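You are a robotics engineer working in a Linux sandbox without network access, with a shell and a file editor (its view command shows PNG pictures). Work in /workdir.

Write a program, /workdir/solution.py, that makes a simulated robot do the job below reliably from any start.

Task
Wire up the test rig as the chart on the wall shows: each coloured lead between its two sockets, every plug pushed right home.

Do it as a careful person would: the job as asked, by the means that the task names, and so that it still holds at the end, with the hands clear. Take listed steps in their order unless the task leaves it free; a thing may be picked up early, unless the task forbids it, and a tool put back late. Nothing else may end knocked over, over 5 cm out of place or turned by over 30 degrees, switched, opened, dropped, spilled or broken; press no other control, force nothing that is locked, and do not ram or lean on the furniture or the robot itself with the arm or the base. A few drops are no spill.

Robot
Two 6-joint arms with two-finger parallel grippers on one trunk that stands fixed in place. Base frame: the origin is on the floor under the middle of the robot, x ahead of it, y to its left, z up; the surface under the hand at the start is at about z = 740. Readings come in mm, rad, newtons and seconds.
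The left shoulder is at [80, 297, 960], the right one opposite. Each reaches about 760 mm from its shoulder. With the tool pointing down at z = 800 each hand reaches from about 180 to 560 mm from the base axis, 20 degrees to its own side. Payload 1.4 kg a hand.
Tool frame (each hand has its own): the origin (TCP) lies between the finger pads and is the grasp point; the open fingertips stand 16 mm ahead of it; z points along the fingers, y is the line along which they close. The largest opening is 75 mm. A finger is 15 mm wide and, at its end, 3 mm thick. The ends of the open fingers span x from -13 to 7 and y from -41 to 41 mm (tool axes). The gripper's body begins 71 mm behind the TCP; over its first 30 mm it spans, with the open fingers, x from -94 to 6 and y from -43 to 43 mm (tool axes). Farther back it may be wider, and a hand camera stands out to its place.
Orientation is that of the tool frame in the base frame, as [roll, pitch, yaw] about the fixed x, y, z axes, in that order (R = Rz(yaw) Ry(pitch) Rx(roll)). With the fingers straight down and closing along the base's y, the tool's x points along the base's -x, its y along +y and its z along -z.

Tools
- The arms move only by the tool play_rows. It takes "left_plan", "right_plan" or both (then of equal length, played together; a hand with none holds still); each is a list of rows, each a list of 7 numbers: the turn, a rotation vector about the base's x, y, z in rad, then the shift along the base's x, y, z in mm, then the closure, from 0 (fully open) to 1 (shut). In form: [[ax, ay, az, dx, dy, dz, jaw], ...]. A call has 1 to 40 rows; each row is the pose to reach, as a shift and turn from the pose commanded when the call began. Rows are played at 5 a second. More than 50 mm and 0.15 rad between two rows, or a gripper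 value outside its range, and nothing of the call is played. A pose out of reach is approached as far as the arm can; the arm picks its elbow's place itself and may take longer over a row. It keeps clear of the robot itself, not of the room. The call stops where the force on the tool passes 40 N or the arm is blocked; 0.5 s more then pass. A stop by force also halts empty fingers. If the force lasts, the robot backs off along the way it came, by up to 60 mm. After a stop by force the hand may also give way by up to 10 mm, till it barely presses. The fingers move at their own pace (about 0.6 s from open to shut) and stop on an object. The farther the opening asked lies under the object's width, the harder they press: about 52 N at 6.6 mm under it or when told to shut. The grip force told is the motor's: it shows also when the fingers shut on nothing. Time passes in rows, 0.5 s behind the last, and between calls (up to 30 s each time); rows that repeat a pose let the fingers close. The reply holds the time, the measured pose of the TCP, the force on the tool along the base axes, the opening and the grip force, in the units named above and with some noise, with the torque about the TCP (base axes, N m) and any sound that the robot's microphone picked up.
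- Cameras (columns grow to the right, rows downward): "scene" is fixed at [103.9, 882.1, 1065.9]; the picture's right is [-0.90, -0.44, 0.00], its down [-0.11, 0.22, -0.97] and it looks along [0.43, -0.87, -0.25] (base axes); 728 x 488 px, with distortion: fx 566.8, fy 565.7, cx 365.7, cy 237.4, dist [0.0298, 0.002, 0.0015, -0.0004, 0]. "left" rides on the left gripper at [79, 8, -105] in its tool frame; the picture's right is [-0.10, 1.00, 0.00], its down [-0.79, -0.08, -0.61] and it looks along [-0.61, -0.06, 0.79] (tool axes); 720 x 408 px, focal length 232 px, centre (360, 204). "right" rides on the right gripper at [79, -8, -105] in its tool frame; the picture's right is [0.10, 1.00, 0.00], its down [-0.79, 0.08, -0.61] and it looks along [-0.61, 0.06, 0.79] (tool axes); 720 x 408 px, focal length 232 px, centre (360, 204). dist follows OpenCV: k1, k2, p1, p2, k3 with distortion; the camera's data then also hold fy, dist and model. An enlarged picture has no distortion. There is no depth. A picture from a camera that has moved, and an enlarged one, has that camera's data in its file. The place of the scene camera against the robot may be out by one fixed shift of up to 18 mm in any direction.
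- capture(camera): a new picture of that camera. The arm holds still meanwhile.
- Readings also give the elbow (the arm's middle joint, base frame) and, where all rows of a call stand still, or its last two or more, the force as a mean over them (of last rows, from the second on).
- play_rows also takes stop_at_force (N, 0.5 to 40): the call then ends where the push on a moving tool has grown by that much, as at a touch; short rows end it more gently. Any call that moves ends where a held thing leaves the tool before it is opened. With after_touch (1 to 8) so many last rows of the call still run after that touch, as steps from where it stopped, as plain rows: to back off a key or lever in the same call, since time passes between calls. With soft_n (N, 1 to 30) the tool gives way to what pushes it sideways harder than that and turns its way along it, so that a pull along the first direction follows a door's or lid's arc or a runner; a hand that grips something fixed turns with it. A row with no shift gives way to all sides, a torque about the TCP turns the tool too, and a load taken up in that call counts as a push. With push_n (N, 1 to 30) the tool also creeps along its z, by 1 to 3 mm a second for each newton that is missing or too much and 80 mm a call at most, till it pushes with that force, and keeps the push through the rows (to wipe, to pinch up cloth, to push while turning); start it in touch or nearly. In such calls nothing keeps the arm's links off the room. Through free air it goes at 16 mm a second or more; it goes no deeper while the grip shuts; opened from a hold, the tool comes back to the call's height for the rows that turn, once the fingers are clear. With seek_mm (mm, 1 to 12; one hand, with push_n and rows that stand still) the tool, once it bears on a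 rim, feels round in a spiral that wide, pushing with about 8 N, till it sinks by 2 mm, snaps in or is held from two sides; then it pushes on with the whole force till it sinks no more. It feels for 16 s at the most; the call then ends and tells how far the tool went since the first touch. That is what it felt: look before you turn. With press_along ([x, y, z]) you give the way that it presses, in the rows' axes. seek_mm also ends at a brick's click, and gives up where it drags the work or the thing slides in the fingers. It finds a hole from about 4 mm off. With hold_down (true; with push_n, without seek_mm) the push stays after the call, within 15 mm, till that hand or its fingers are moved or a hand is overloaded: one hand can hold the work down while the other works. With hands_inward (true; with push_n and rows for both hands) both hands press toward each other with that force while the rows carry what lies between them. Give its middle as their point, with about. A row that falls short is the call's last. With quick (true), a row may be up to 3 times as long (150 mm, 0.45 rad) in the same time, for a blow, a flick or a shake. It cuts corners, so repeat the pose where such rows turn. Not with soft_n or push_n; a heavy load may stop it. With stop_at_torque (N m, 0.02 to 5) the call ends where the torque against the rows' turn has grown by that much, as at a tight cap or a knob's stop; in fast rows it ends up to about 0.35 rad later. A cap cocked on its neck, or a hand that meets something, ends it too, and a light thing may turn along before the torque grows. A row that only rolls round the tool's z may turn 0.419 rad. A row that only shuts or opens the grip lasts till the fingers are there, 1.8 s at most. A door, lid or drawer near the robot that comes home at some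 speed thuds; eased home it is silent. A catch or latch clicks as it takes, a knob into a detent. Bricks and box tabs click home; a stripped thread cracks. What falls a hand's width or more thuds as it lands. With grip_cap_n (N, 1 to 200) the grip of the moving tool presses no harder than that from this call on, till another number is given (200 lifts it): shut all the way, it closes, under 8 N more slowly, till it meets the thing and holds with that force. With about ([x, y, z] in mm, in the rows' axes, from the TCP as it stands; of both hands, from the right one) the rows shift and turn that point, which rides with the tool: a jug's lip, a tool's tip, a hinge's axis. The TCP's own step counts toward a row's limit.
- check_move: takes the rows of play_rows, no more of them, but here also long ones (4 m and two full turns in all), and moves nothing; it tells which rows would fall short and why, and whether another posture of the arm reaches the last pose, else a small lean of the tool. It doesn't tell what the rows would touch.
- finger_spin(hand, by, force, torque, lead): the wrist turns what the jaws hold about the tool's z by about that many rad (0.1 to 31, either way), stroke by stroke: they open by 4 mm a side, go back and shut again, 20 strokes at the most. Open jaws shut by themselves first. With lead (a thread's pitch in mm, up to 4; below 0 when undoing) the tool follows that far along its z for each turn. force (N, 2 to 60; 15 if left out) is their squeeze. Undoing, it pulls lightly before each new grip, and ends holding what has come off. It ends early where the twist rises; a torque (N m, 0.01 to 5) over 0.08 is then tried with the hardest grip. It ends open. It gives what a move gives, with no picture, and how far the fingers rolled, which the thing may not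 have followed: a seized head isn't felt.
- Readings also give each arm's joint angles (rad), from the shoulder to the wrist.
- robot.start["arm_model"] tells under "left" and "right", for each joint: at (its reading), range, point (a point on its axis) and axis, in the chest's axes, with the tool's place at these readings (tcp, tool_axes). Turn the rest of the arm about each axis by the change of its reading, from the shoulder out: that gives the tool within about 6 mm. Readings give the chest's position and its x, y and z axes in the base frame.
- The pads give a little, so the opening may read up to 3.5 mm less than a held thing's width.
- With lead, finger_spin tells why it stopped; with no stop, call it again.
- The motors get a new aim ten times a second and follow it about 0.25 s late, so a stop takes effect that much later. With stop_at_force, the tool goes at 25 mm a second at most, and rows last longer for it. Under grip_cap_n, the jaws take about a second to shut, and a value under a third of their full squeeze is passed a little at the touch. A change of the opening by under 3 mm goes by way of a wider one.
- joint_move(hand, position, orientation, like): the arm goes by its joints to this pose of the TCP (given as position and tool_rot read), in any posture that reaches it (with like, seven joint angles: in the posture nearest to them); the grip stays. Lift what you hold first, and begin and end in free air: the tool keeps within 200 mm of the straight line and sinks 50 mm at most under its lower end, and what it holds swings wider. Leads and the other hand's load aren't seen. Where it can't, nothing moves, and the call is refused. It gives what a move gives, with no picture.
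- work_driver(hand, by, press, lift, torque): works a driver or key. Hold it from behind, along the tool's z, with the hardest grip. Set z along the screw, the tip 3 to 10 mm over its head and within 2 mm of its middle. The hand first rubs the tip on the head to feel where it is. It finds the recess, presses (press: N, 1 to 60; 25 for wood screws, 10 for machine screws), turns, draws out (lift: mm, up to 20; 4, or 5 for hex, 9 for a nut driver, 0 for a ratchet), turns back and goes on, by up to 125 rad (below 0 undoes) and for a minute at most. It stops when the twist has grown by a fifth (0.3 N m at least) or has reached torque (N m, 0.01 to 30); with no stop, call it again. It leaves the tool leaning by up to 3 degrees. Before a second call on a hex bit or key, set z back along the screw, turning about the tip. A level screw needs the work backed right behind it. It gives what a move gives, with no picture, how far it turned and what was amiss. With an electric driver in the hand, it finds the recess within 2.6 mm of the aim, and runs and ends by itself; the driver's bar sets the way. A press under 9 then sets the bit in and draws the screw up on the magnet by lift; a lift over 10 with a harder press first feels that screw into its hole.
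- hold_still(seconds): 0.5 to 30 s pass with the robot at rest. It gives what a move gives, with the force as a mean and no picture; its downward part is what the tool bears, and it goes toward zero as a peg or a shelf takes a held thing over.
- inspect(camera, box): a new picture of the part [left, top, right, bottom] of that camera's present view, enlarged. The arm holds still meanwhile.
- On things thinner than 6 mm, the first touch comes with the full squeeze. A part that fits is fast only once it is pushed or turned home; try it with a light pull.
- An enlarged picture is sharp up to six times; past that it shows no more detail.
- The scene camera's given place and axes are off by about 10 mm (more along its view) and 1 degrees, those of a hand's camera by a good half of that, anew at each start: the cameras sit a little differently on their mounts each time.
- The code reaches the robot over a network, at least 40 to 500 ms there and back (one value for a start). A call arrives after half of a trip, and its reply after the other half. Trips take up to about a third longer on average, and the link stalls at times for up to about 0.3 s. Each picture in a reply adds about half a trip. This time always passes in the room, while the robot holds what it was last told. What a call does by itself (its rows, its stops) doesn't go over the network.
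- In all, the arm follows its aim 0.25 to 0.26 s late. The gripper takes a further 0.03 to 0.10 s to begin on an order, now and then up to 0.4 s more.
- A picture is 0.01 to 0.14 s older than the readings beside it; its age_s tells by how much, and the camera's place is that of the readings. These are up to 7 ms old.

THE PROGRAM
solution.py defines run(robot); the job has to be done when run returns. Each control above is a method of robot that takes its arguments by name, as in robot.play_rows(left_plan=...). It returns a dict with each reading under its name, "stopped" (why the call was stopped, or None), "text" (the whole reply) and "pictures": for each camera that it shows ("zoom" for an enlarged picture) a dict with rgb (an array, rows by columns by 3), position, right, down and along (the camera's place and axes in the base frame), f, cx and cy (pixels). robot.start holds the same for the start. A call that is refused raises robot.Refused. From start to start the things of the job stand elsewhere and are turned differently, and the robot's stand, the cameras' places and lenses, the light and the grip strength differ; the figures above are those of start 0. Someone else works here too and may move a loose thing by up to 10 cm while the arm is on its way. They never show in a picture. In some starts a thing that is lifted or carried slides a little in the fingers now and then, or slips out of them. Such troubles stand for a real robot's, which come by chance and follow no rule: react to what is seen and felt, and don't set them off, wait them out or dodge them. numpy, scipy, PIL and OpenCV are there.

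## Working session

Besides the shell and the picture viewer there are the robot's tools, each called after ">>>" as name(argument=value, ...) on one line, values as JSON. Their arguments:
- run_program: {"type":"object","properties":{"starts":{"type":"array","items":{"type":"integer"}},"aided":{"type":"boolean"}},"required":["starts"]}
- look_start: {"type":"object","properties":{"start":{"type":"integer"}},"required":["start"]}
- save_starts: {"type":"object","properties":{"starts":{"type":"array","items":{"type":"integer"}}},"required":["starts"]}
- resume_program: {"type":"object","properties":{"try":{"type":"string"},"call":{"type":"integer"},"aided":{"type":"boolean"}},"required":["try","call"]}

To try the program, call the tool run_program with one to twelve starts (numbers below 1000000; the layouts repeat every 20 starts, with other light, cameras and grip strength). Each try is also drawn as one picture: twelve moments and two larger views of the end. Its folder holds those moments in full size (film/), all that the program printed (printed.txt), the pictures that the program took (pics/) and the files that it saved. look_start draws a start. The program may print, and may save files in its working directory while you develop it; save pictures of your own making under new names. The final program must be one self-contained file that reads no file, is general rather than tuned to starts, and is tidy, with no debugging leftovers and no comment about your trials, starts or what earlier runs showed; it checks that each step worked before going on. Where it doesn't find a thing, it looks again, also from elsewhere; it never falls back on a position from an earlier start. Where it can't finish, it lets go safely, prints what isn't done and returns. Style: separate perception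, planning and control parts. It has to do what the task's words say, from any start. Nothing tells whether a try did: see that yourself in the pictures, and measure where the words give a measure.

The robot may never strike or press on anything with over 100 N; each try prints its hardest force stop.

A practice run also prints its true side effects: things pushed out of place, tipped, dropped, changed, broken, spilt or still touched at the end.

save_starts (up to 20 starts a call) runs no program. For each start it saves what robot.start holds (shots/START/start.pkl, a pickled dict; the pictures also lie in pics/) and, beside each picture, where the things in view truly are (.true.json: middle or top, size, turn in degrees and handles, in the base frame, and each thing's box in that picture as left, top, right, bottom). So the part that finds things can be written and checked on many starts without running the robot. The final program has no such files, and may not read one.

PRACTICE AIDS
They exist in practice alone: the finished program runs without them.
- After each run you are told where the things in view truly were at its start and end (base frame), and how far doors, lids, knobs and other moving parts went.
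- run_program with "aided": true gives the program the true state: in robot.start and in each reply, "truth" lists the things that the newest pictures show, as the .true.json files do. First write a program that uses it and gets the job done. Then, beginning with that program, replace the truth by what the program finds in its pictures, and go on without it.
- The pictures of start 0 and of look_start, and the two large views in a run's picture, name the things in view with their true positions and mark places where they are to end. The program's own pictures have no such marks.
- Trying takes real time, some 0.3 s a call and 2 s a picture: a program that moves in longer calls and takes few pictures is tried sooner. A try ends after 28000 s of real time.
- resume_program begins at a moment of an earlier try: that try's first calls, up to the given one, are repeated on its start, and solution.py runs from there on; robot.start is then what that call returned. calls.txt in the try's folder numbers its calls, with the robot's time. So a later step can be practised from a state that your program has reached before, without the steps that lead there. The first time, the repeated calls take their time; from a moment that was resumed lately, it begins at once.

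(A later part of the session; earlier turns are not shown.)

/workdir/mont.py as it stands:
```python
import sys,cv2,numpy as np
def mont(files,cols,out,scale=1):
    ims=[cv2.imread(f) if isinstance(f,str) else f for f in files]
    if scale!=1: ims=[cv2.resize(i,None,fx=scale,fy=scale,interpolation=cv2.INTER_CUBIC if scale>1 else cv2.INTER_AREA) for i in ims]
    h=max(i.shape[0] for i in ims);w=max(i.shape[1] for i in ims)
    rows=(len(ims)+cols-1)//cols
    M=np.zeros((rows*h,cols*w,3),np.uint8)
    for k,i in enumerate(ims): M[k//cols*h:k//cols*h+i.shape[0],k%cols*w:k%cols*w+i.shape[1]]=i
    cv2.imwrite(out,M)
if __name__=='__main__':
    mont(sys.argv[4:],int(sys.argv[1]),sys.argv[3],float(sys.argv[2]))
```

```bash
cd /workdir; cat src/a_base.py src/b_rig.py
```

```text
"""Wire up the test rig as the chart on the wall shows.

Lengths are in mm. Unless a name says otherwise, places are in the rig frame: its origin lies on
the bench under the driver's middle socket, x points into the boxes, y to the left and z up.
"""
import itertools
from dataclasses import dataclass, field

import cv2
import numpy as np
from scipy import ndimage
from scipy.optimize import least_squares
from scipy.spatial.transform import Rotation

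# ----------------------------------------------------------------------------------------------
# The shapes of things
# ----------------------------------------------------------------------------------------------

# name: (middle y, width, height, sockets from left to right)
BOXES = {
    "SUPPLY": (190.0, 102.0, 125.0, ("+12V", "0V", "+5V")),
    "DRIVER": (0.0, 248.0, 69.0, ("GND", "VIN", "AUX", "M2", "M1", "RET", "OUT")),
    "MOTOR": (-180.0, 75.0, 69.0, ("A", "B")),
    "END STOP": (-274.0, 75.0, 69.0, ("C", "NC")),
    "MAGNET": (-368.0, 75.0, 69.0, ("X", "Y")),
}
SOCKET_PITCH, SOCKET_HEIGHT, RING_RADIUS = 32.0, 40.0, 7.0
SOCKET_NAMES = [f"{box} {label}" for box, spec in BOXES.items() for label in spec[3]]
SOCKETS = np.array([[0.0, middle + SOCKET_PITCH * ((len(labels) - 1) / 2 - i), SOCKET_HEIGHT]
                    for middle, _, _, labels in BOXES.values() for i in range(len(labels))])
EDGE_DEPTH = 1.0                                 # the rounded edges lie this far behind the rings
BENCH_Z = 740.0                                  # in the base frame
X, Y, Z = np.eye(3)


class Trouble(Exception):
    """A step did not work."""


# ----------------------------------------------------------------------------------------------
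# Geometry
# ----------------------------------------------------------------------------------------------

def pose(rotation=np.eye(3), position=(0, 0, 0)):
    matrix = np.eye(4)
    matrix[:3, :3], matrix[:3, 3] = rotation, position
    return matrix


def turn(vector):
    return cv2.Rodrigues(np.asarray(vector, float))[0]


def turn_vector(rotation):
    return Rotation.from_matrix(rotation).as_rotvec()


def inverse(matrix):
    return pose(matrix[:3, :3].T, -matrix[:3, :3].T @ matrix[:3, 3])


def apply(matrix, points):
    return np.asarray(points, float) @ matrix[:3, :3].T + matrix[:3, 3]


def nudged(matrix, step):
    """The pose shifted by step[:3] and turned about its own origin by step[3:]."""
    return pose(turn(step[3:]) @ matrix[:3, :3], matrix[:3, 3] + step[:3])


def difference(goal, start):
    """The step for which nudged(start, step) is goal."""
    return np.r_[goal[:3, 3] - start[:3, 3], turn_vector(goal[:3, :3] @ start[:3, :3].T)]


def unit(vector):
    return vector / np.maximum(np.linalg.norm(vector, axis=-1, keepdims=True), 1e-9)


def heading(yaw):
    return np.array([np.cos(yaw), np.sin(yaw), 0.0])


def wrap(angle):
    return (angle + np.pi) % (2 * np.pi) - np.pi


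# ----------------------------------------------------------------------------------------------
# Perception: pictures and the rig
# ----------------------------------------------------------------------------------------------

@dataclass
class Sheet:
    """A flat grid of sample points: rows run along `down`, columns along `across`."""
    origin: np.ndarray
    down: np.ndarray
    across: np.ndarray
    shape: tuple

    def point(self, row, column):
        return self.origin + np.multiply.outer(row, self.down) + np.multiply.outer(column, self.across)

    def cell(self, points):
        offset = np.asarray(points) - self.origin
        return np.stack([offset @ axis / (axis @ axis) for axis in (self.down, self.across)], -1)


def front_sheet(left, right, top, bottom, step, x=0.0):
    """Part of an upright plane, as seen from the robot."""
    shape = round((top - bottom) / step) + 1, round((left - right) / step) + 1
    return Sheet(np.array([x, left, top]), -step * Z, -step * Y, shape)


class View:
    """A picture together with the pose of its camera."""

    def __init__(self, picture, camera):
        self.rgb = np.asarray(picture["rgb"], np.float32)
        self.lens = np.array([[picture["f"], 0, picture["cx"] - 0.5],
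                              [0, picture["f"], picture["cy"] - 0.5], [0, 0, 1]])
        self.camera = camera
        self.hidden = np.zeros(self.rgb.shape[:2], bool)

    @property
    def eye(self):
        return self.camera[:3, 3]

    def project(self, points, camera=None):
        camera = self.camera if camera is None else camera
        local = (np.asarray(points, float) - camera[:3, 3]) @ camera[:3, :3] @ self.lens.T
        return local[..., :2] / np.maximum(local[..., 2:], 1e-3)

    def ray(self, pixels):
        pixels = np.asarray(pixels, float)
        flat = (pixels - self.lens[:2, 2]) / self.lens[0, 0]
        return np.concatenate([flat, np.ones_like(flat[..., :1])], -1) @ self.camera[:3, :3].T

    def hit(self, pixels, axis, level):
        """Where the pixels' rays meet the plane on which that coordinate has that level."""
        ray = self.ray(pixels)
        return self.eye + ray * ((level - self.eye[axis]) / ray[..., axis])[..., None]

    def sample(self, pixels, image=None):
        """The colours at these pixels; NaN where the picture does not show them."""
        image = self.rgb if image is None else image
        spots = np.clip(pixels, -9, 9999).astype(np.float32).reshape(-1, pixels.shape[-2], 2)
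        values = cv2.remap(image, spots, None, cv2.INTER_LINEAR, borderMode=cv2.BORDER_REPLICATE)
        blind = cv2.remap(self.hidden.astype(np.uint8), spots, None, cv2.INTER_NEAREST, borderValue=1)
        values[blind > 0] = np.nan
        return values.reshape(pixels.shape[:-1] + image.shape[2:])

    def flatten(self, sheet):
        """The picture as it lies on a sheet."""
        return self.sample(self.project(sheet.point(*np.indices(sheet.shape))))


def peak(scores):
    """The place of the highest score, finer than a cell, and that score."""
    place = np.array(np.unravel_index(np.argmax(scores), scores.shape))
    best, fine = scores[tuple(place)], place.astype(float)
    for axis, step in enumerate(np.eye(scores.ndim, dtype=int)):
        if not 0 < place[axis] < scores.shape[axis] - 1:
            return fine, -1.0
        before, after = scores[tuple(place - step)], scores[tuple(place + step)]
        fine[axis] += 0.5 * (before - after) / min(before + after - 2 * best, -1e-9)
    return fine, float(best)


@dataclass
class Marks:
    """Known points and where a picture shows them. Each counts along its `ways` (pixel axes)."""
    points: np.ndarray
    pixels: np.ndarray
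    ways: np.ndarray

    @classmethod
    def spots(cls, points, pixels, spread):
        points, pixels = np.reshape(points, (-1, 3)), np.reshape(pixels, (-1, 2))
        return cls(points.repeat(2, 0), pixels.repeat(2, 0), np.tile(np.eye(2), (len(points), 1)) / spread)

    def __add__(self, other):
        return Marks(*(np.concatenate(pair) for pair in zip(vars(self).values(), vars(other).values())))

    def misses(self, view, camera=None):
        return ((view.project(self.points, camera) - self.pixels) * self.ways).sum(1)


def robust(misses):
    """Misses rescaled so that far-off ones count little in a least-squares fit."""
    return np.sign(misses) * np.sqrt(4 * np.log1p(misses ** 2 / 4))


def fit_camera(view, marks, expected, shift_spread, turn_spread):
    """Move the view's camera so that the marks fit, while it stays near the expected pose."""
    spread = np.repeat([shift_spread, turn_spread], 3)

    def misses(step):
        return np.r_[robust(marks.misses(view, nudged(expected, step * spread))), step]

    found = least_squares(misses, difference(view.camera, expected) / spread, method="lm", max_nfev=200)
    view.camera = nudged(expected, found.x * spread)


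def find_socket_row(view):
    """Find the row of sockets in a picture whose camera pose is known only in the base frame.

    Returns the marks of the sockets seen, or None.
    """
    light = np.log(view.rgb.max(2) + 15)
    dark = cv2.GaussianBlur(light, (0, 0), 5.5) - cv2.GaussianBlur(light, (0, 0), 2.8)
    rows, columns = np.nonzero((dark == cv2.dilate(dark, np.ones((7, 7)))) & (dark > 0.03) & ~view.hidden)
    blobs = np.c_[columns, rows].astype(float)
    level = view.hit(blobs, 0, 540.0)[:, 2] - BENCH_Z
    blobs = blobs[(view.ray(blobs)[:, 0] > 0) & (level > -80) & (level < 150)]
    if len(blobs) < 8:
        return None
    empty = np.ones(light.shape, np.uint8)
    empty[blobs[:, 1].astype(int), blobs[:, 0].astype(int)] = 0
    nearness = np.exp(-cv2.distanceTransform(empty, cv2.DIST_L2, 5) ** 2 / 12)
    smooth = np.log(cv2.GaussianBlur(view.rgb, (0, 0), 1.5) + 10)
    leading = [np.clip(smooth[..., c] - np.delete(smooth, c, 2).max(2), -0.2, 0.2) * 10 for c in (2, 1, 0)]
    places = np.r_[SOCKETS[:, 1], [BOXES[box][0] for box in ("MOTOR", "END STOP", "MAGNET")]]
    first, second = (blobs[i.ravel()] for i in np.indices((len(blobs),) * 2))
    gap = first - second
    likely = (gap[:, 0] > 100) & (np.abs(gap[:, 1]) < 0.45 * gap[:, 0])
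    first, second = first[likely], second[likely]
    if not len(first):
        return None
    best, found = 0.0, None
    for (i, j), depth_ratio in itertools.product([(3, 14), (5, 15), (6, 13), (9, 14), (3, 10)],
                                                 np.linspace(-0.4, 0.4, 17)):
        share = (places - places[j]) / (places[i] - places[j])
        share = share * (1 + depth_ratio) / (1 + depth_ratio * share)
        pixels = second[:, None] + share[:, None] * (first - second)[:, None]
        u, v = (np.clip(np.rint(pixels[..., k]).astype(int), 0, light.shape[1 - k] - 1) for k in (0, 1))
        score = nearness[v[:, :16], u[:, :16]].sum(1) + sum(leading[k][v[:, 16 + k], u[:, 16 + k]] for k in range(3))
        if score.max() > best:
            best, found = score.max(), pixels[score.argmax(), :16]
    if best < 10:
        return None
    distance = np.linalg.norm(found[:, None] - blobs, axis=2)
    seen = distance.min(1) < 4
    return Marks.spots(SOCKETS[seen], blobs[distance.argmin(1)[seen]], 1.0)


def ring_marks(view, reach=4.0, step=0.25):
    """The middles of the sockets' rings."""
    size = round((RING_RADIUS + 2) / step)
    radius = np.hypot(*(np.indices((2 * size + 1,) * 2) - size)) * step
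    outside = (radius > RING_RADIUS) * (radius < RING_RADIUS + 2)
    inside = (radius < RING_RADIUS) * (radius > RING_RADIUS - 2)
    kernel = (outside / outside.sum() - inside / inside.sum()).astype(np.float32)
    half = size * step + reach
    points, pixels = [], []
    for socket in SOCKETS:
        sheet = front_sheet(socket[1] + half, socket[1] - half, socket[2] + half, socket[2] - half, step)
        patch = view.flatten(sheet)
        if np.isnan(patch).any():
            continue
        contrast = np.linalg.norm([cv2.matchTemplate(patch[..., c].copy(), kernel, cv2.TM_CCORR) for c in range(3)],
                                  axis=0)
        place, score = peak(contrast)
        if score > 0.15 * patch.mean():
            points.append(socket)
            pixels.append(view.project(sheet.point(*(place + size))))
    return Marks.spots(points, pixels, 0.15 * np.sqrt(view.lens[0, 0] / 232))


def edge_marks(view, reach=3.0, step=0.25):
    """Points on the outlines of the boxes' fronts."""
    points, normals = [], []
    for middle, width, height, _ in BOXES.values():
        for side in (-1, 1):
            for z in np.arange(8, height - 5, 9):
                points.append([EDGE_DEPTH, middle + side * width / 2, z])
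                normals.append(Y)
        for y in np.arange(8, width - 5, 15):
            points += [[EDGE_DEPTH, middle - width / 2 + y, z] for z in (0, height)]
            normals += [Z, Z]
    points, normals = np.array(points, float), np.array(normals)
    offsets = np.arange(-reach, reach + step, step)
    along = np.cross(normals, X)
    profiles = sum(view.sample(view.project((points + shift * along)[:, None] + offsets[:, None] * normals[:, None]))
                   for shift in (-2, -1, 0, 1, 2))
    slopes = np.linalg.norm(ndimage.gaussian_filter1d(np.log(profiles / 5 + 20), 2, axis=1, order=1), axis=2)
    keep, found = [], []
    for i, slope in enumerate(slopes):
        if np.isfinite(slope).all():
            place, score = peak(slope)
            if score > 0.01:
                keep.append(i)
                found.append(points[i] + normals[i] * (place[0] * step - reach))
    points, found = points[keep], np.reshape(found, (-1, 3))
    tangent = unit(view.project(points + along[keep]) - view.project(points))
    return Marks(points, view.project(found), tangent[:, ::-1] * [1, -1] / (0.8 * view.lens[0, 0] / 232))


class Panel:
    """The print on the boxes' fronts, remembered in order to find the rig in later pictures."""

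    STEP = 0.25

    def __init__(self):
        self.patches = {}                        # (y, z) -> (pixels per mm, half width, half height, picture)

    @staticmethod
    def places():
        """(y, z, half width, half height) of the rings and labels."""
        for _, y, z in SOCKETS:
            yield y, z, 9.0, 9.0
            yield y, z + 17.0, 13.0, 7.5
        for middle, _, _, _ in BOXES.values():
            for shift in (-14.0, 14.0):
                yield middle + shift, 13.0, 14.0, 7.5

    @staticmethod
    def grey(patch):
        return patch @ np.float32([0.3, 0.5, 0.2])

    def learn(self, view):
        """Keep each patch from the picture that shows it best."""
        for y, z, wide, high in self.places():
            patch = view.flatten(front_sheet(y + wide, y - wide, z + high, z - high, self.STEP))
            detail = np.linalg.norm(np.diff(view.project([[0, y, z], [0, y, z + 1]]), axis=0))
            if np.isfinite(patch).all() and detail > self.patches.get((y, z), (0,))[0]:
                self.patches[y, z] = detail, wide, high, self.grey(patch)

    def marks(self, view, reach):
        """Where the picture shows the patches, searched for within reach of where they should be."""
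        points, pixels = [], []
        for (y, z), (learnt, wide, high, patch) in self.patches.items():
            sheet = front_sheet(y + wide + reach, y - wide - reach, z + high + reach, z - high - reach, self.STEP)
            middle = view.project([[0, y, z], [0, y, z + 1]])
            detail = np.linalg.norm(middle[1] - middle[0])
            if np.isnan(view.sample(middle)).any() or not 0.3 < detail < 30:
                continue
            seen = self.grey(view.flatten(sheet))
            blind = np.isnan(seen)
            seen[blind] = np.nanmean(seen)
            soft = 0.3 / self.STEP
            seen = cv2.GaussianBlur(seen, (0, 0), np.hypot(soft, 0.7 / learnt / self.STEP))
            known = cv2.GaussianBlur(patch, (0, 0), np.hypot(soft, 0.7 / detail / self.STEP))
            place, score = peak(cv2.matchTemplate(seen, known, cv2.TM_CCOEFF_NORMED))
            row, column = np.rint(place).astype(int)
            if score > 0.88 and blind[row:row + patch.shape[0], column:column + patch.shape[1]].mean() < 0.03:
                points.append([0, y, z])
                pixels.append(view.project(sheet.point(*(place + (np.array(patch.shape) - 1) / 2))))
        return Marks.spots(points, pixels, 0.25 * np.sqrt(view.lens[0, 0] / 232))
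```

```bash
cd /workdir; cat src/c_hand.py src/f_arm.py src/g_job.py; cat devlib.py data.py
```

```text
# ----------------------------------------------------------------------------------------------
# Perception: where a hand really is
# ----------------------------------------------------------------------------------------------

FULL_OPENING = 75.0
FINGERTIP = np.array([7.0, 1.5, 16.0])           # a fingertip's rear corner; y counts from the pad
FINGER_PARTS = [                                 # convex parts of a finger; y counts from the pad
    [(7, 0, 16), (7, 3, 16), (-7, 0, 16), (-7, 3, 16), (7, 12, -22), (7, 0, -22), (-40, 0, -22), (-40, 7, -22)],
    [(7, 9, -10), (7, 0, -10), (-28, 0, -10), (7, 0, -66), (7, 30, -66), (-60, 0, -45), (-40, 32, -50),
     (-94, 0, -66), (-94, 30, -66)],
]
PALM = [(x, y, z) for x in (-94, 12) for y in (-50, 50) for z in (-66, -95)]


def finger_parts(opening):
    """The convex parts of both fingers, in the tool frame."""
    return [(np.array(part, float) + Y * opening / 2) * [1, side, 1] for side in (-1, 1) for part in FINGER_PARTS]


def cover(view, parts, margin):
    """The pixels that these convex parts cover, widened by a margin in pixels."""
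    mask = np.zeros(view.hidden.shape, np.uint8)
    for part in parts:
        cv2.fillConvexPoly(mask, cv2.convexHull(np.clip(view.project(part), -2e4, 2e4).astype(np.int32)), 1)
    size = 2 * round(margin) + 1
    return cv2.dilate(mask, np.ones((size, size))) > 0


def fingertip_marks(views):
    """The tips of the open fingers, from pictures before different backgrounds (tool frame)."""
    view = views[0]
    tips = (FINGERTIP + Y * FULL_OPENING / 2) * [[1, -1, 1], [1, 1, 1]]
    expected = view.project(tips)
    across = unit(expected[1] - expected[0])
    upward = np.array([across[1], -across[0]])
    scale = np.linalg.norm(expected[1] - expected[0]) / np.linalg.norm(tips[1] - tips[0])
    light = np.max([cv2.GaussianBlur(v.rgb.max(2), (0, 0), 0.7) for v in views], axis=0)
    dark = (light < (np.percentile(light, 6) + np.percentile(light, 70)) / 2).astype(np.uint8)
    dark = cv2.morphologyEx(dark, cv2.MORPH_OPEN, cv2.getStructuringElement(cv2.MORPH_ELLIPSE, (7, 7)))
    count, labels, stats, middles = cv2.connectedComponentsWithStats(dark)
    fingers = [i for i in range(1, count) if labels[-1].tolist().count(i) > 10 * scale]
    if len(fingers) != 2:
        return None
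    found = []
    for i in sorted(fingers, key=lambda i: middles[i, 0]):
        pixels = np.argwhere(labels == i)[:, ::-1]
        height = pixels @ upward
        top = pixels[height > height.max() - 1.2 * scale]
        if np.ptp(top @ across) > 5.5 * scale:
            return None
        found.append(across * (top @ across).mean() + upward * height.max())
    if abs(unit(found[1] - found[0]) @ upward) > 0.04:
        return None
    return Marks.spots(tips, found, 0.7)


class Chain:
    """An arm's kinematics as its readings tell them, in the base frame."""

    JOINTS = [0, 1, 3, 4, 5, 6]

    def __init__(self, start, side):
        model = start["arm_model"][side]
        self.home, self.limits, points, axes = (np.array(model[key], float)[self.JOINTS]
                                                for key in ("at", "range", "point", "axis"))
        self.points, self.axes = points + start["chest position"], unit(axes)
        self.tool = pose(Rotation.from_matrix(np.transpose(model["tool_axes"])).as_matrix(),
                         np.add(model["tcp"], start["chest position"]))

    def forward(self, joints):
        """The tool's pose and its Jacobian."""
        moved, axes, points = np.eye(4), [], []
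        for point, axis, angle in zip(self.points, self.axes, joints - self.home):
            axes.append(moved[:3, :3] @ axis)
            points.append(apply(moved, point))
            rotation = turn(axis * angle)
            moved = moved @ pose(rotation, point - rotation @ point)
        tool = moved @ self.tool
        return tool, np.c_[np.cross(axes, tool[:3, 3] - points), axes].T

    def solve(self, goal, joints):
        """The joint angles near these that reach the goal, or None."""
        joints = np.array(joints, float)
        for _ in range(40):
            tool, jacobian = self.forward(joints)
            step = np.linalg.lstsq(jacobian, difference(goal, tool), rcond=None)[0]
            size = np.abs(step).max()
            joints += step * min(1.0, 0.3 / max(size, 1e-9))
            if size < 1e-5:
                return joints
        return None

    def slack(self, joints):
        """The least distance of a joint from its limits."""
        return min((joints - self.limits[:, 0]).min(), (self.limits[:, 1] - joints).min())


class Calibration:
    """A running estimate of how an arm's readings relate to the rig (an iterated Kalman filter).

    Its state: the rig's place in the base frame (x, y, z, yaw), the camera's error on its mount,
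    the joints' zero errors, and their play, which changes whenever they move.
    """

    RIG, MOUNT, ZERO, PLAY = slice(0, 4), slice(4, 10), slice(10, 16), slice(16, 22)
    PLAY_SPREAD = np.radians([0.1, 0.1, 0.1, 0.15, 0.2, 0.2])
    SPREAD = np.r_[100, 200, 4, 0.1, 12, 12, 12, 0.012, 0.012, 0.012, 0.01, 0.015, 0.025, 0.04, 0.04, 0.04, PLAY_SPREAD]

    def __init__(self, chain, mount):
        self.chain, self.given_mount = chain, mount
        self.state = np.r_[540.0, 150.0, BENCH_Z, np.zeros(19)]
        self.covariance = np.diag(self.SPREAD ** 2)
        self.joints = chain.home

    def rig(self, state=None):
        x, y, z, yaw = (self.state if state is None else state)[self.RIG]
        return pose(turn(Z * yaw), (x, y, z))

    def mount(self, state=None):
        return nudged(self.given_mount, (self.state if state is None else state)[self.MOUNT])

    def tool(self, joints, state=None):
        state = self.state if state is None else state
        return inverse(self.rig(state)) @ self.chain.forward(joints + state[self.ZERO] + state[self.PLAY])[0]

    def camera(self, joints, state=None):
        return self.tool(joints, state) @ self.mount(state)

    def joints_for(self, tool, near):
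        """The readings at which the tool really has this pose, or None."""
        error = self.state[self.ZERO] + self.state[self.PLAY]
        joints = self.chain.solve(self.rig() @ tool, near + error)
        return None if joints is None else joints - error

    def moved_to(self, joints):
        kept = np.ones(len(self.state))
        kept[self.PLAY] = np.exp(-np.abs(joints - self.joints).max() / 0.5)
        self.state = self.state * kept
        self.covariance = self.covariance * np.outer(kept, kept) + np.diag((1 - kept ** 2) * self.SPREAD ** 2)
        self.joints = joints

    def fitted(self, misses):
        """State and covariance once the measurement misses(state) has been taken in."""
        root = np.linalg.cholesky(self.covariance)
        step = np.zeros(len(self.state))
        for _ in range(6):
            now = misses(self.state + root @ step)
            slopes = np.array([misses(self.state + root @ (step + 1e-4 * way)) - now
                               for way in np.eye(len(step))]).T * 1e4
            for scale in (30.0, 10.0, 4.0, 2.0, 2.0, 2.0):
                change = np.zeros(len(step)) if scale == 30.0 else change
                weights = 1 / (1 + ((now + slopes @ change) / scale) ** 2) if scale < 30 else np.ones(len(now))
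                normal = (slopes.T * weights) @ slopes + np.eye(len(step))
                change = np.linalg.solve(normal, -(slopes.T * weights) @ now - step)
            step += change
            if np.abs(slopes @ change).max() < 0.3:
                break
        return self.state + root @ step, root @ np.linalg.inv(normal) @ root.T

    def take_fingertips(self, view, marks):
        self.state, self.covariance = self.fitted(lambda state: marks.misses(view, self.mount(state)))

    def take_rig(self, view, marks, keep=True):
        """Take in what a picture shows of the rig, and put its camera right."""
        state, covariance = self.fitted(lambda state: marks.misses(view, self.camera(self.joints, state)))
        view.camera = self.camera(self.joints, state)
        if keep:
            self.state, self.covariance = state, covariance


# ----------------------------------------------------------------------------------------------
# Control: one arm
# ----------------------------------------------------------------------------------------------

FINGERS_DOWN = np.diag([-1.0, 1.0, -1.0])


def hand_pose(position, yaw, tilt):
    """A tool pose whose fingers point down, tilted forward and then turned about the vertical."""
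    return pose(turn(Z * yaw) @ turn(-Y * tilt) @ FINGERS_DOWN, position)


def given_camera(picture):
    axes = np.transpose([picture["right"], picture["down"], picture["along"]])
    return pose(Rotation.from_matrix(axes).as_matrix(), picture["position"])


class Friction:
    """How far each joint's command has to lead for the joint to move: bias + band * direction."""

    def __init__(self):
        self.state = np.c_[np.zeros(6), np.radians([0.4, 1.2, 1.2, 0.9, 0.7, 0.9])]
        self.covariance = np.tile(np.diag(np.radians([0.5, 0.3]) ** 2), (6, 1, 1))

    def lead(self, direction):
        return self.state[:, 0] + self.state[:, 1] * direction

    def forget(self, bias, band):
        self.covariance[:, 0, 0] += bias ** 2
        self.covariance[:, 1, 1] += band ** 2

    def learn(self, direction, lead):
        for j in np.flatnonzero(np.abs(direction) == 1):
            seen = np.array([1.0, direction[j]])
            gain = self.covariance[j] @ seen / (seen @ self.covariance[j] @ seen + np.radians(0.07) ** 2)
            self.state[j] += gain * (lead[j] - self.state[j] @ seen)
            self.covariance[j] -= np.outer(gain, seen @ self.covariance[j])
        self.state[:, 1] = np.clip(self.state[:, 1], 0.002, 0.06)


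class Arm:
    """Moves a hand to poses in the rig frame, and takes its pictures."""

    STIFFNESS = np.array([80.0, 80.0, 80.0, 10.0, 10.0, 10.0]) * 1000      # N mm per rad

    def __init__(self, robot, side):
        self.robot, self.side = robot, side
        self.chain = Chain(robot.start, side)
        self.friction = Friction()
        self.command = self.read(robot.start)
        self.jaw = 0.0
        self.given_mount = inverse(self.command) @ given_camera(robot.start["pictures"][side])
        self.calibration = Calibration(self.chain, self.given_mount)

    def read(self, reply):
        """Take in a reply's readings; returns the tool's pose as read."""
        def reading(name):
            return np.array(reply[f"{self.side}_{name}"], float)

        tool = pose(Rotation.from_euler("xyz", reading("tool_rot")).as_matrix(), reading("position"))
        self.joints = self.refine(tool, reading("joint angles")[Chain.JOINTS])
        self.opening, self.force = float(reading("grip_width")), reading("contact_force")
        return tool

    def refine(self, tool, joints):
        """The joint angles that belong to a read pose, which is finer than their own readings."""
        exact = self.chain.solve(tool, joints)
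        return joints if exact is None or np.abs(exact - joints).max() > 0.1 else exact

    @property
    def tool(self):
        return self.calibration.tool(self.joints)

    def snap(self, box=None):
        """A picture from the hand's camera, placed as well as the calibration can tell."""
        if box is None:
            picture = self.robot.capture(camera=self.side)["pictures"][self.side]
        else:
            picture = self.robot.inspect(camera=self.side, box=[int(round(v)) for v in box])["pictures"]["zoom"]
        self.joints = self.refine(given_camera(picture) @ inverse(self.given_mount), self.joints)
        self.calibration.moved_to(self.joints)
        view = View(picture, self.calibration.mount())
        view.hidden = cover(view, finger_parts(self.opening) + [PALM], picture["f"] / 100)
        view.camera = self.calibration.camera(self.joints)
        return view

    def path(self, goals, pace):
        """Joint angles, one set a row, along straight lines through the goals; it ends gently."""
        stops = [self.tool] + list(goals)
        steps = [difference(b, a) for a, b in zip(stops, stops[1:])]
        lengths = np.cumsum([0] + [max(np.linalg.norm(s[:3]), 330 * np.linalg.norm(s[3:]), 1e-3) for s in steps])
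        left, places = 0.0, []
        while left < lengths[-1]:
            places.append(lengths[-1] - left)
            left += min(pace, 2.0 + left)
        path, joints = [], self.joints
        for place in places[::-1]:
            i = min(np.searchsorted(lengths, place), len(steps)) - 1
            goal = nudged(stops[i], steps[i] * (place - lengths[i]) / (lengths[i + 1] - lengths[i]))
            joints = self.calibration.joints_for(goal, joints)
            if joints is None or self.chain.slack(joints) < 0.0:
                raise Trouble(f"the {self.side} arm does not reach {goal[:3, 3].round()}")
            path.append(joints)
        return path

    def play(self, aims, jaws, **options):
        """Send the joints' aims as rows. Returns why the arm stopped, or None."""
        poses, last = [], self.command
        for aim, jaw in zip(aims, jaws):
            goal = self.chain.forward(aim)[0]
            step = difference(goal, last)
            parts = int(max(np.linalg.norm(step[:3]) / 49, np.linalg.norm(step[3:]) / 0.147)) + 1
            poses += [(nudged(last, step * (k + 1) / parts), jaw) for k in range(parts)]
            last = goal
        for first in range(0, len(poses), 40):
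            batch = poses[first:first + 40]
            rows = [[*np.roll(difference(goal, self.command), 3).tolist(), float(jaw)] for goal, jaw in batch]
            reply = self.robot.play_rows(**{f"{self.side}_plan": rows}, **options)
            self.command, self.jaw = batch[-1]
            tool = self.read(reply)
            if reply["stopped"]:
                self.command = tool
                self.friction.forget(0.03, 0.0)
                return reply["stopped"]
        return None

    def aim(self):
        return self.refine(self.command, self.joints)

    def move(self, *goals, pace=30.0, opening=None, free=True, **options):
        """Go through the goals, leading each joint by what its friction needs."""
        path = self.path(goals, pace)
        direction, before, aims = np.zeros(6), self.joints, []
        for joints in path:
            turning = np.abs(joints - before) > 2e-4
            direction = np.where(turning, np.sign(joints - before), direction)
            before = np.where(turning, joints, before)
            aims.append(joints + self.friction.lead(direction))
        aims.append(aims[-1])
        travel = np.abs(path[-1] - self.joints).max()
        jaw = self.jaw if opening is None else 1 - opening / FULL_OPENING
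        stopped = self.play(aims, [jaw] * len(aims), **options)
        self.friction.forget(0.0005 + 0.008 * min(travel, 0.5), 0.0005)
        if free and not stopped:
            self.friction.learn(direction, self.aim() - self.joints)
        return stopped

    def grip(self, opening, rows=2, **options):
        aim = self.joints + self.friction.lead(0)
        return self.play([aim] * rows, [1 - opening / FULL_OPENING] * rows, **options)


# ----------------------------------------------------------------------------------------------
# Control: the job
# ----------------------------------------------------------------------------------------------

TILT = np.radians(36.0)
TIP_BOX = (240, 130, 480, 266)


def locate(arm, view, panel):
    """Put a picture's camera right by the print on the rig. Returns how many patches were found."""
    marks = panel.marks(view, 9.0)
    if len(marks.points) < 6:
        return 0
    arm.calibration.take_rig(view, marks, keep=False)
    marks = panel.marks(view, 2.0)
    if len(marks.points) < 6:
        return 0
    arm.calibration.take_rig(view, marks)
    return len(marks.points) // 2


def locate_by_shape(arm, view, panel):
    for keep in (False, True):
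        marks = ring_marks(view) + edge_marks(view)
        arm.calibration.take_rig(view, marks, keep)


def survey(arm, panel):
    """Calibrate the hand's camera on its fingers and the arm on the rig."""
    calibration = arm.calibration
    side = 1 if arm.side == "left" else -1

    def base(x, y, z, yaw, tilt):
        return inverse(calibration.rig()) @ hand_pose((x, y, z), np.radians(yaw), np.radians(tilt))

    tips = []
    for goal in (base(300, 280 * side, 950, 0, 0), base(400, 240 * side, 930, 0, 55), base(330, 200 * side, 930, 0, -5)):
        arm.move(goal, pace=45)
        view = arm.snap(TIP_BOX)
        view.camera, view.hidden[:] = calibration.given_mount, False
        tips.append(view)
        marks = fingertip_marks(tips) if len(tips) > 1 else None
        if marks:
            calibration.take_fingertips(view, marks)
            break
    else:
        raise Trouble("no fingertips")
    arm.move(base(370, 40 + 170 * side, 890, 0, 32), pace=45)
    view = arm.snap()
    view.camera = calibration.rig() @ view.camera
    marks = find_socket_row(view)
    calibration.state[1] = np.median(view.hit(marks.pixels, 0, calibration.state[0])[:, 1] - marks.points[:, 1])
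    calibration.take_rig(view, marks, keep=False)
    locate_by_shape(arm, view, panel)
    panel.learn(view)
    for y, z, yaw, tilt in ((170, 110, 0, 36), (-10, 75, 0, 36)) if side > 0 else ((-170, 110, 0, 36), (-340, 75, 0, 36)):
        arm.move(hand_pose((-90, y, z), np.radians(yaw), np.radians(tilt)))
        view = arm.snap()
        locate_by_shape(arm, view, panel)
        panel.learn(view)


import numpy as np, pickle, time
from scipy.spatial.transform import Rotation as Rot
np.set_printoptions(precision=2,suppress=True,linewidth=200)
DOWN=np.diag([-1.,1,-1])
def ori(yaw,tilt,roll=0):
    return (Rot.from_euler('z',yaw,degrees=True)*Rot.from_euler('x',roll,degrees=True)*Rot.from_euler('y',-tilt,degrees=True)).as_matrix()@DOWN
class Log:
    """wraps robot, logs all replies (without pixels)"""
    def __init__(s,robot):
        s.r=robot; s.start=robot.start; s.Refused=robot.Refused; s.n=0; s.log=[s.strip('start',{},robot.start)]; s.last=dict(robot.start)
    def strip(s,name,kw,r):
        d={k:v for k,v in r.items() if k!='pictures'}
        d['pictures']={c:{a:b for a,b in p.items() if a!='rgb'} for c,p in r.get('pictures',{}).items()}
        return dict(n=s.n,name=name,kw=kw,r=d)
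    def __getattr__(s,name):
        f=getattr(s.r,name)
        def g(**kw):
            s.n+=1
            r=f(**kw); s.log.append(s.strip(name,kw,r)); s.last.update({k:v for k,v in r.items() if k!='pictures'}); return r
        return g
    def save(s): pickle.dump(s.log,open('log.pkl','wb'))
class Arm:
    def __init__(s,robot,h):
        s.robot=robot;s.h=h;s.jaw=0.
        s.cp,s.cR=s.p,s.R
    @property
    def p(s): return np.array(s.robot.last[s.h+'_position'])
    @property
    def R(s): return Rot.from_euler('xyz',s.robot.last[s.h+'_tool_rot']).as_matrix()
    @property
    def F(s): return np.array(s.robot.last[s.h+'_contact_force'])
    def rel(s,d,w=(0,0,0),jaw=None,step=35,hold=0,n=None,**kw):
        d=np.array(d,float);w=np.array(w,float)
        if jaw is not None: s.jaw=jaw
        if n is None: n=int(max(1,np.ceil(np.linalg.norm(d)/step),np.ceil(np.linalg.norm(w)/.11)))
        rows=[[*map(float,w*i/n),*map(float,d*i/n),s.jaw] for i in range(1,n+1)]
        rows+=[rows[-1]]*hold
        r=s.robot.play_rows(**{s.h+'_plan':rows},**kw)
        s.cp=s.cp+d;s.cR=Rot.from_rotvec(w).as_matrix()@s.cR
        if r['stopped']: print('stopped',r['stopped'])
        return r
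    def cmd(s,p,R,**kw):
        return s.rel(np.array(p)-s.cp,Rot.from_matrix(R@s.cR.T).as_rotvec(),**kw)
    def go(s,p,R,**kw):
        return s.rel(np.array(p)-s.p,Rot.from_matrix(R@s.R.T).as_rotvec(),**kw)
    def err(s): return s.p-s.cp, np.degrees(Rot.from_matrix(s.R@s.cR.T).as_rotvec())
def both(L,Rr,pl,pr,hold=2):
    D=[(np.array(p,float)-a.cp,Rot.from_matrix(R@a.cR.T).as_rotvec()) for a,(p,R) in ((L,pl),(Rr,pr))]
    n=int(max(max(np.ceil(np.linalg.norm(d)/45),np.ceil(np.linalg.norm(w)/.14),1) for d,w in D))
    pl_={}
    for a,(d,w) in zip((L,Rr),D):
        rows=[[*map(float,w*i/n),*map(float,d*i/n),a.jaw] for i in range(1,n+1)]
        pl_[a.h+'_plan']=rows+[rows[-1]]*hold
        a.cp=a.cp+d;a.cR=Rot.from_rotvec(w).as_matrix()@a.cR
    r=L.robot.play_rows(**pl_)
    if r['stopped']: print('stopped',r['stopped'])
import pickle,glob,cv2,os,numpy as np
def load(run):
    """log entries, with rgb restored"""
    log=pickle.load(open(run+'/log.pkl','rb'))
    files=sorted(glob.glob(run+'/pics/*.png'),key=lambda f:int(os.path.basename(f).split('_')[0]))
    k=3;last={};out=[]
    for e in log:
        last={**last,**{a:b for a,b in e['r'].items() if a!='pictures'}};e['last']=last
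        for c,p in e['r']['pictures'].items():
            if e['n']==0: f=f'{run}/pics/000_{c}.png'
            else: f=files[k];k+=1;assert c in f,(c,f)
            p['file']=f;p['cam']=e['kw'].get('camera',c);p['n']=e['n'];p['last']=last;p['kind']=c;out.append(p)
    return log,out
def rgb(p):
    p['rgb']=cv2.imread(p['file'])[:,:,::-1].copy();return p
```

View /workdir/start0/pics/000_scene.png

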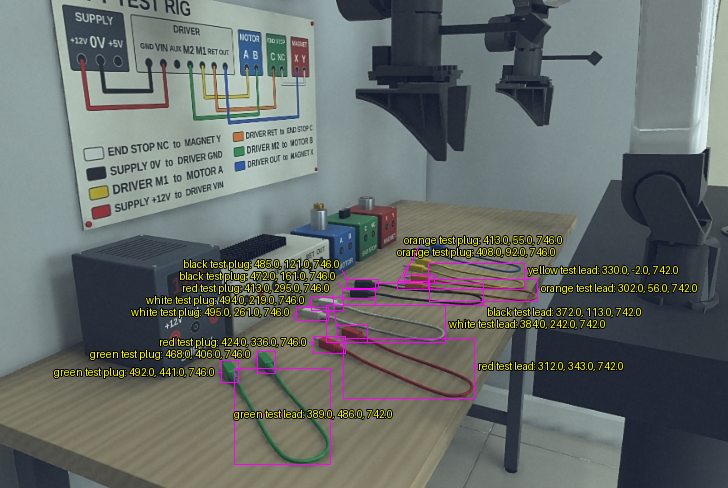

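```bash
cd /workdir; ls runs/005_start0 runs/005_start0/pics; cat runs/005_start0/printed.txt | head -70; python3 mont.py 2 1 v/m.png runs/005_start0/m200.png runs/005_start0/m30.png runs/005_start2/m200.png runs/005_start2/m-100.png
```

```text
runs/005_start0:
calls.txt
film
film.png
log.pkl
m-100.png
m200.png
m30.png
pics
printed.txt
rec.pkl
solution.py

runs/005_start0/pics:
000_left.json
000_left.png
000_right.json
000_right.png
000_scene.json
000_scene.png
002_zoom.json
002_zoom.png
005_zoom.json
005_zoom.png
007_left.json
007_left.png
010_left.json
010_left.png
012_left.json
012_left.png
016_zoom.json
016_zoom.png
019_zoom.json
019_zoom.png
021_right.json
021_right.png
024_right.json
024_right.png
026_right.json
026_right.png
030_left.json
030_left.png
032_left.json
032_left.png
035_left.json
035_left.png
037_left.json
037_left.png
040_left.json
040_left.png
042_left.json
042_left.png
044_left.json
044_left.png
047_left.json
047_left.png
049_left.json
049_left.png
052_left.json
052_left.png
054_left.json
054_left.png
056_left.json
056_left.png
059_left.json
059_left.png
061_left.json
061_left.png
063_left.json
063_left.png
066_left.json
066_left.png
068_left.json
068_left.png
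071_left.json
071_left.png
073_left.json
073_left.png
075_left.json
075_left.png
078_left.json
078_left.png
080_left.json
080_left.png
082_left.json
082_left.png
085_left.json
085_left.png
[554.92 222.76 744.69  -0.03  -7.32  -3.73   2.69] [ 0.35 -0.08 -0.32 -0.02 -0.38 -0.11 -1.11 -2.87  1.43  0.06  0.07  0.01 -0.01 -0.18  0.1 ] [[ 0.04  0.19 -0.03 -0.27  0.12 -0.23]
 [ 0.42  0.88  1.22  0.95  0.74  0.72]]
[558.46 244.97 749.02   0.01   2.73  -2.01   1.74] [-0.95 -0.34 -0.17  0.33  0.45 -2.15  0.41  0.09 -1.92  0.03 -0.07 -0.01  0.01  0.03 -0.02] [[ 0.12  0.32 -0.39  0.15  0.17  0.1 ]
 [ 0.32  1.54  1.17  0.82  0.84  0.81]]
200 0 ctl [0.21 1.44 1.73] [ 0.51 -0.25 -0.03] vis 20 [ 2.07 -4.18 -0.22] [-0.67  0.71  0.49] 0.14 [0.42 0.88 1.23 0.92 0.7  0.75]
[ WARN:0@59.957] global loadsave.cpp:1063 imwrite_ Unsupported depth image for selected encoder is fallbacked to CV_8U.
200 1 ctl [-0.37 -0.89 -0.75] [-0.19  0.09  0.1 ] vis 20 [ 0.54 -1.61 -0.27] [ 0.02  0.12 -0.06] 0.15 [0.44 0.91 1.19 0.92 0.68 0.83]
200 2 ctl [-0.52  0.5  -1.9 ] [ 0.09  0.05 -0.31] vis 20 [ 0.64 -0.53  0.48] [ 0.02 -0.06 -0.04] 0.14 [0.42 0.84 1.16 0.88 0.65 0.73]
200 3 ctl [0.77 0.4  0.45] [-0.02 -0.05  0.07] vis 19 [-0.04 -0.29 -0.29] [ 0.07  0.06 -0.05] 0.14 [0.41 0.82 1.09 0.84 0.65 0.72]
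200 4 ctl [ 0.01 -0.3  -0.21] [-0.12  0.03 -0.06] vis 19 [0.16 0.11 0.23] [ 0.04 -0.03  0.01] 0.12 [0.41 0.81 1.1  0.85 0.62 0.71]
200 5 ctl [-1.01 -0.16 -1.31] [ 0.02  0.16 -0.03] vis 19 [ 0.25 -0.46  0.26] [-0.14  0.   -0.01] 0.14 [0.41 0.8  1.06 0.83 0.61 0.69]
200 6 ctl [-1.   -1.89 -4.73] [-0.08  0.55  0.02] vis 19 [-0.55  0.06 -0.74] [0.01 0.12 0.15] 0.15 [0.46 1.01 1.03 0.79 0.67 0.73]
200 7 ctl [ 0.8  -0.46 -3.33] [0.06 0.26 0.21] vis 19 [-0.17 -0.22 -0.34] [-0.04  0.08  0.03] 0.12 [0.5  1.16 0.97 0.74 0.75 0.79]
30 0 ctl [-3.44 -0.86 -2.4 ] [-0.02  0.64 -0.28] vis 29 [ 0.05  1.45 -0.14] [0.02 0.04 0.01] 0.17 [0.49 1.16 0.98 0.72 0.76 0.79]
30 1 ctl [-0.18 -0.35 -0.7 ] [ 0.12 -0.12  0.23] vis 29 [0.01 0.2  0.01] [ 0.03 -0.04  0.08] 0.17 [0.47 1.15 0.98 0.61 0.73 0.77]
30 2 ctl [1.9  0.99 0.61] [-0.13 -0.38 -0.07] vis 29 [ 0.18 -1.56  0.01] [ 0.04 -0.06 -0.17] 0.21 [0.38 1.15 0.97 0.72 0.64 0.71]
30 3 ctl [ 2.12 -0.82 -0.78] [-0.2  -0.1  -0.05] vis 29 [-0.31 -0.36 -0.4 ] [0.04 0.03 0.06] 0.18 [0.38 1.3  1.12 0.75 0.6  0.72]
30 4 ctl [ 1.04  2.24 -0.51] [ 0.17 -0.15  0.25] vis 29 [-0.28 -0.8  -0.4 ] [-0.14  0.08 -0.04] 0.16 [0.33 1.35 1.13 0.67 0.56 0.7 ]
30 5 ctl [ 0.81 -1.65  0.23] [-0.21 -0.11 -0.13] vis 29 [0.2  2.31 0.19] [0.23 0.03 0.36] 0.2 [0.29 1.36 1.16 0.65 0.51 0.67]
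30 6 ctl [-3.06  0.67 -2.35] [0.08 0.71 0.12] vis 29 [-0.05  0.44 -0.14] [-0.06  0.05  0.07] 0.19 [0.3  1.38 1.16 0.51 0.53 0.68]
30 7 ctl [-2.5   1.13 -1.66] [0.1  0.63 0.13] vis 29 [0.37 0.12 0.62] [-0.05 -0.03 -0.07] 0.26 [0.32 1.36 1.16 0.65 0.54 0.68]
-100 0 ctl [ 3.45 -0.8   3.89] [-0.32 -0.47 -0.22] vis 25 [-0.08  0.46 -1.71] [ 0.18  0.19 -0.04] 0.17 [0.32 1.37 1.09 0.64 0.57 0.71]
-100 1 ctl [-1.52  0.49 -1.47] [ 0.08  0.21 -0.06] vis 25 [ 0.3  -0.14  0.02] [ 0.02 -0.07  0.03] 0.18 [0.32 1.37 0.99 0.62 0.57 0.71]
-100 2 ctl [ 0.2   1.36 -1.48] [0.   0.03 0.13] vis 25 [-0.74 -0.8  -0.23] [ 0.04  0.06 -0.14] 0.19 [0.26 1.35 1.03 0.56 0.56 0.72]
-100 3 ctl [-0.44  0.43 -0.48] [ 0.14  0.21 -0.06] vis 24 [ 0.15  0.96 -0.52] [0.04 0.02 0.18] 0.18 [0.27 1.38 1.06 0.61 0.56 0.73]
-100 4 ctl [-2.3  -0.42 -1.97] [0.05 0.36 0.03] vis 23 [ 0.06  0.23 -0.2 ] [0.07 0.   0.05] 0.26 [0.24 1.4  1.01 0.63 0.57 0.69]
-100 5 ctl [-1.84  0.81 -2.54] [0.17 0.47 0.05] vis 23 [-0.03 -0.76  0.48] [-0.12 -0.06 -0.05] 0.19 [0.23 1.34 1.04 0.67 0.57 0.72]
-100 6 ctl [-0.34 -0.14  0.27] [-0.18 -0.33  0.09] vis 24 [-0.52 -1.    0.15] [-0.04 -0.03 -0.19] 0.24 [0.24 1.39 1.16 0.55 0.58 0.75]
-100 7 ctl [ 0.56 -0.74  1.75] [-0.19 -0.53  0.  ] vis 24 [-0.1  -0.64  0.06] [-0.04 -0.03 -0.04] 0.17 [0.26 1.46 1.23 0.76 0.55 0.76]
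```

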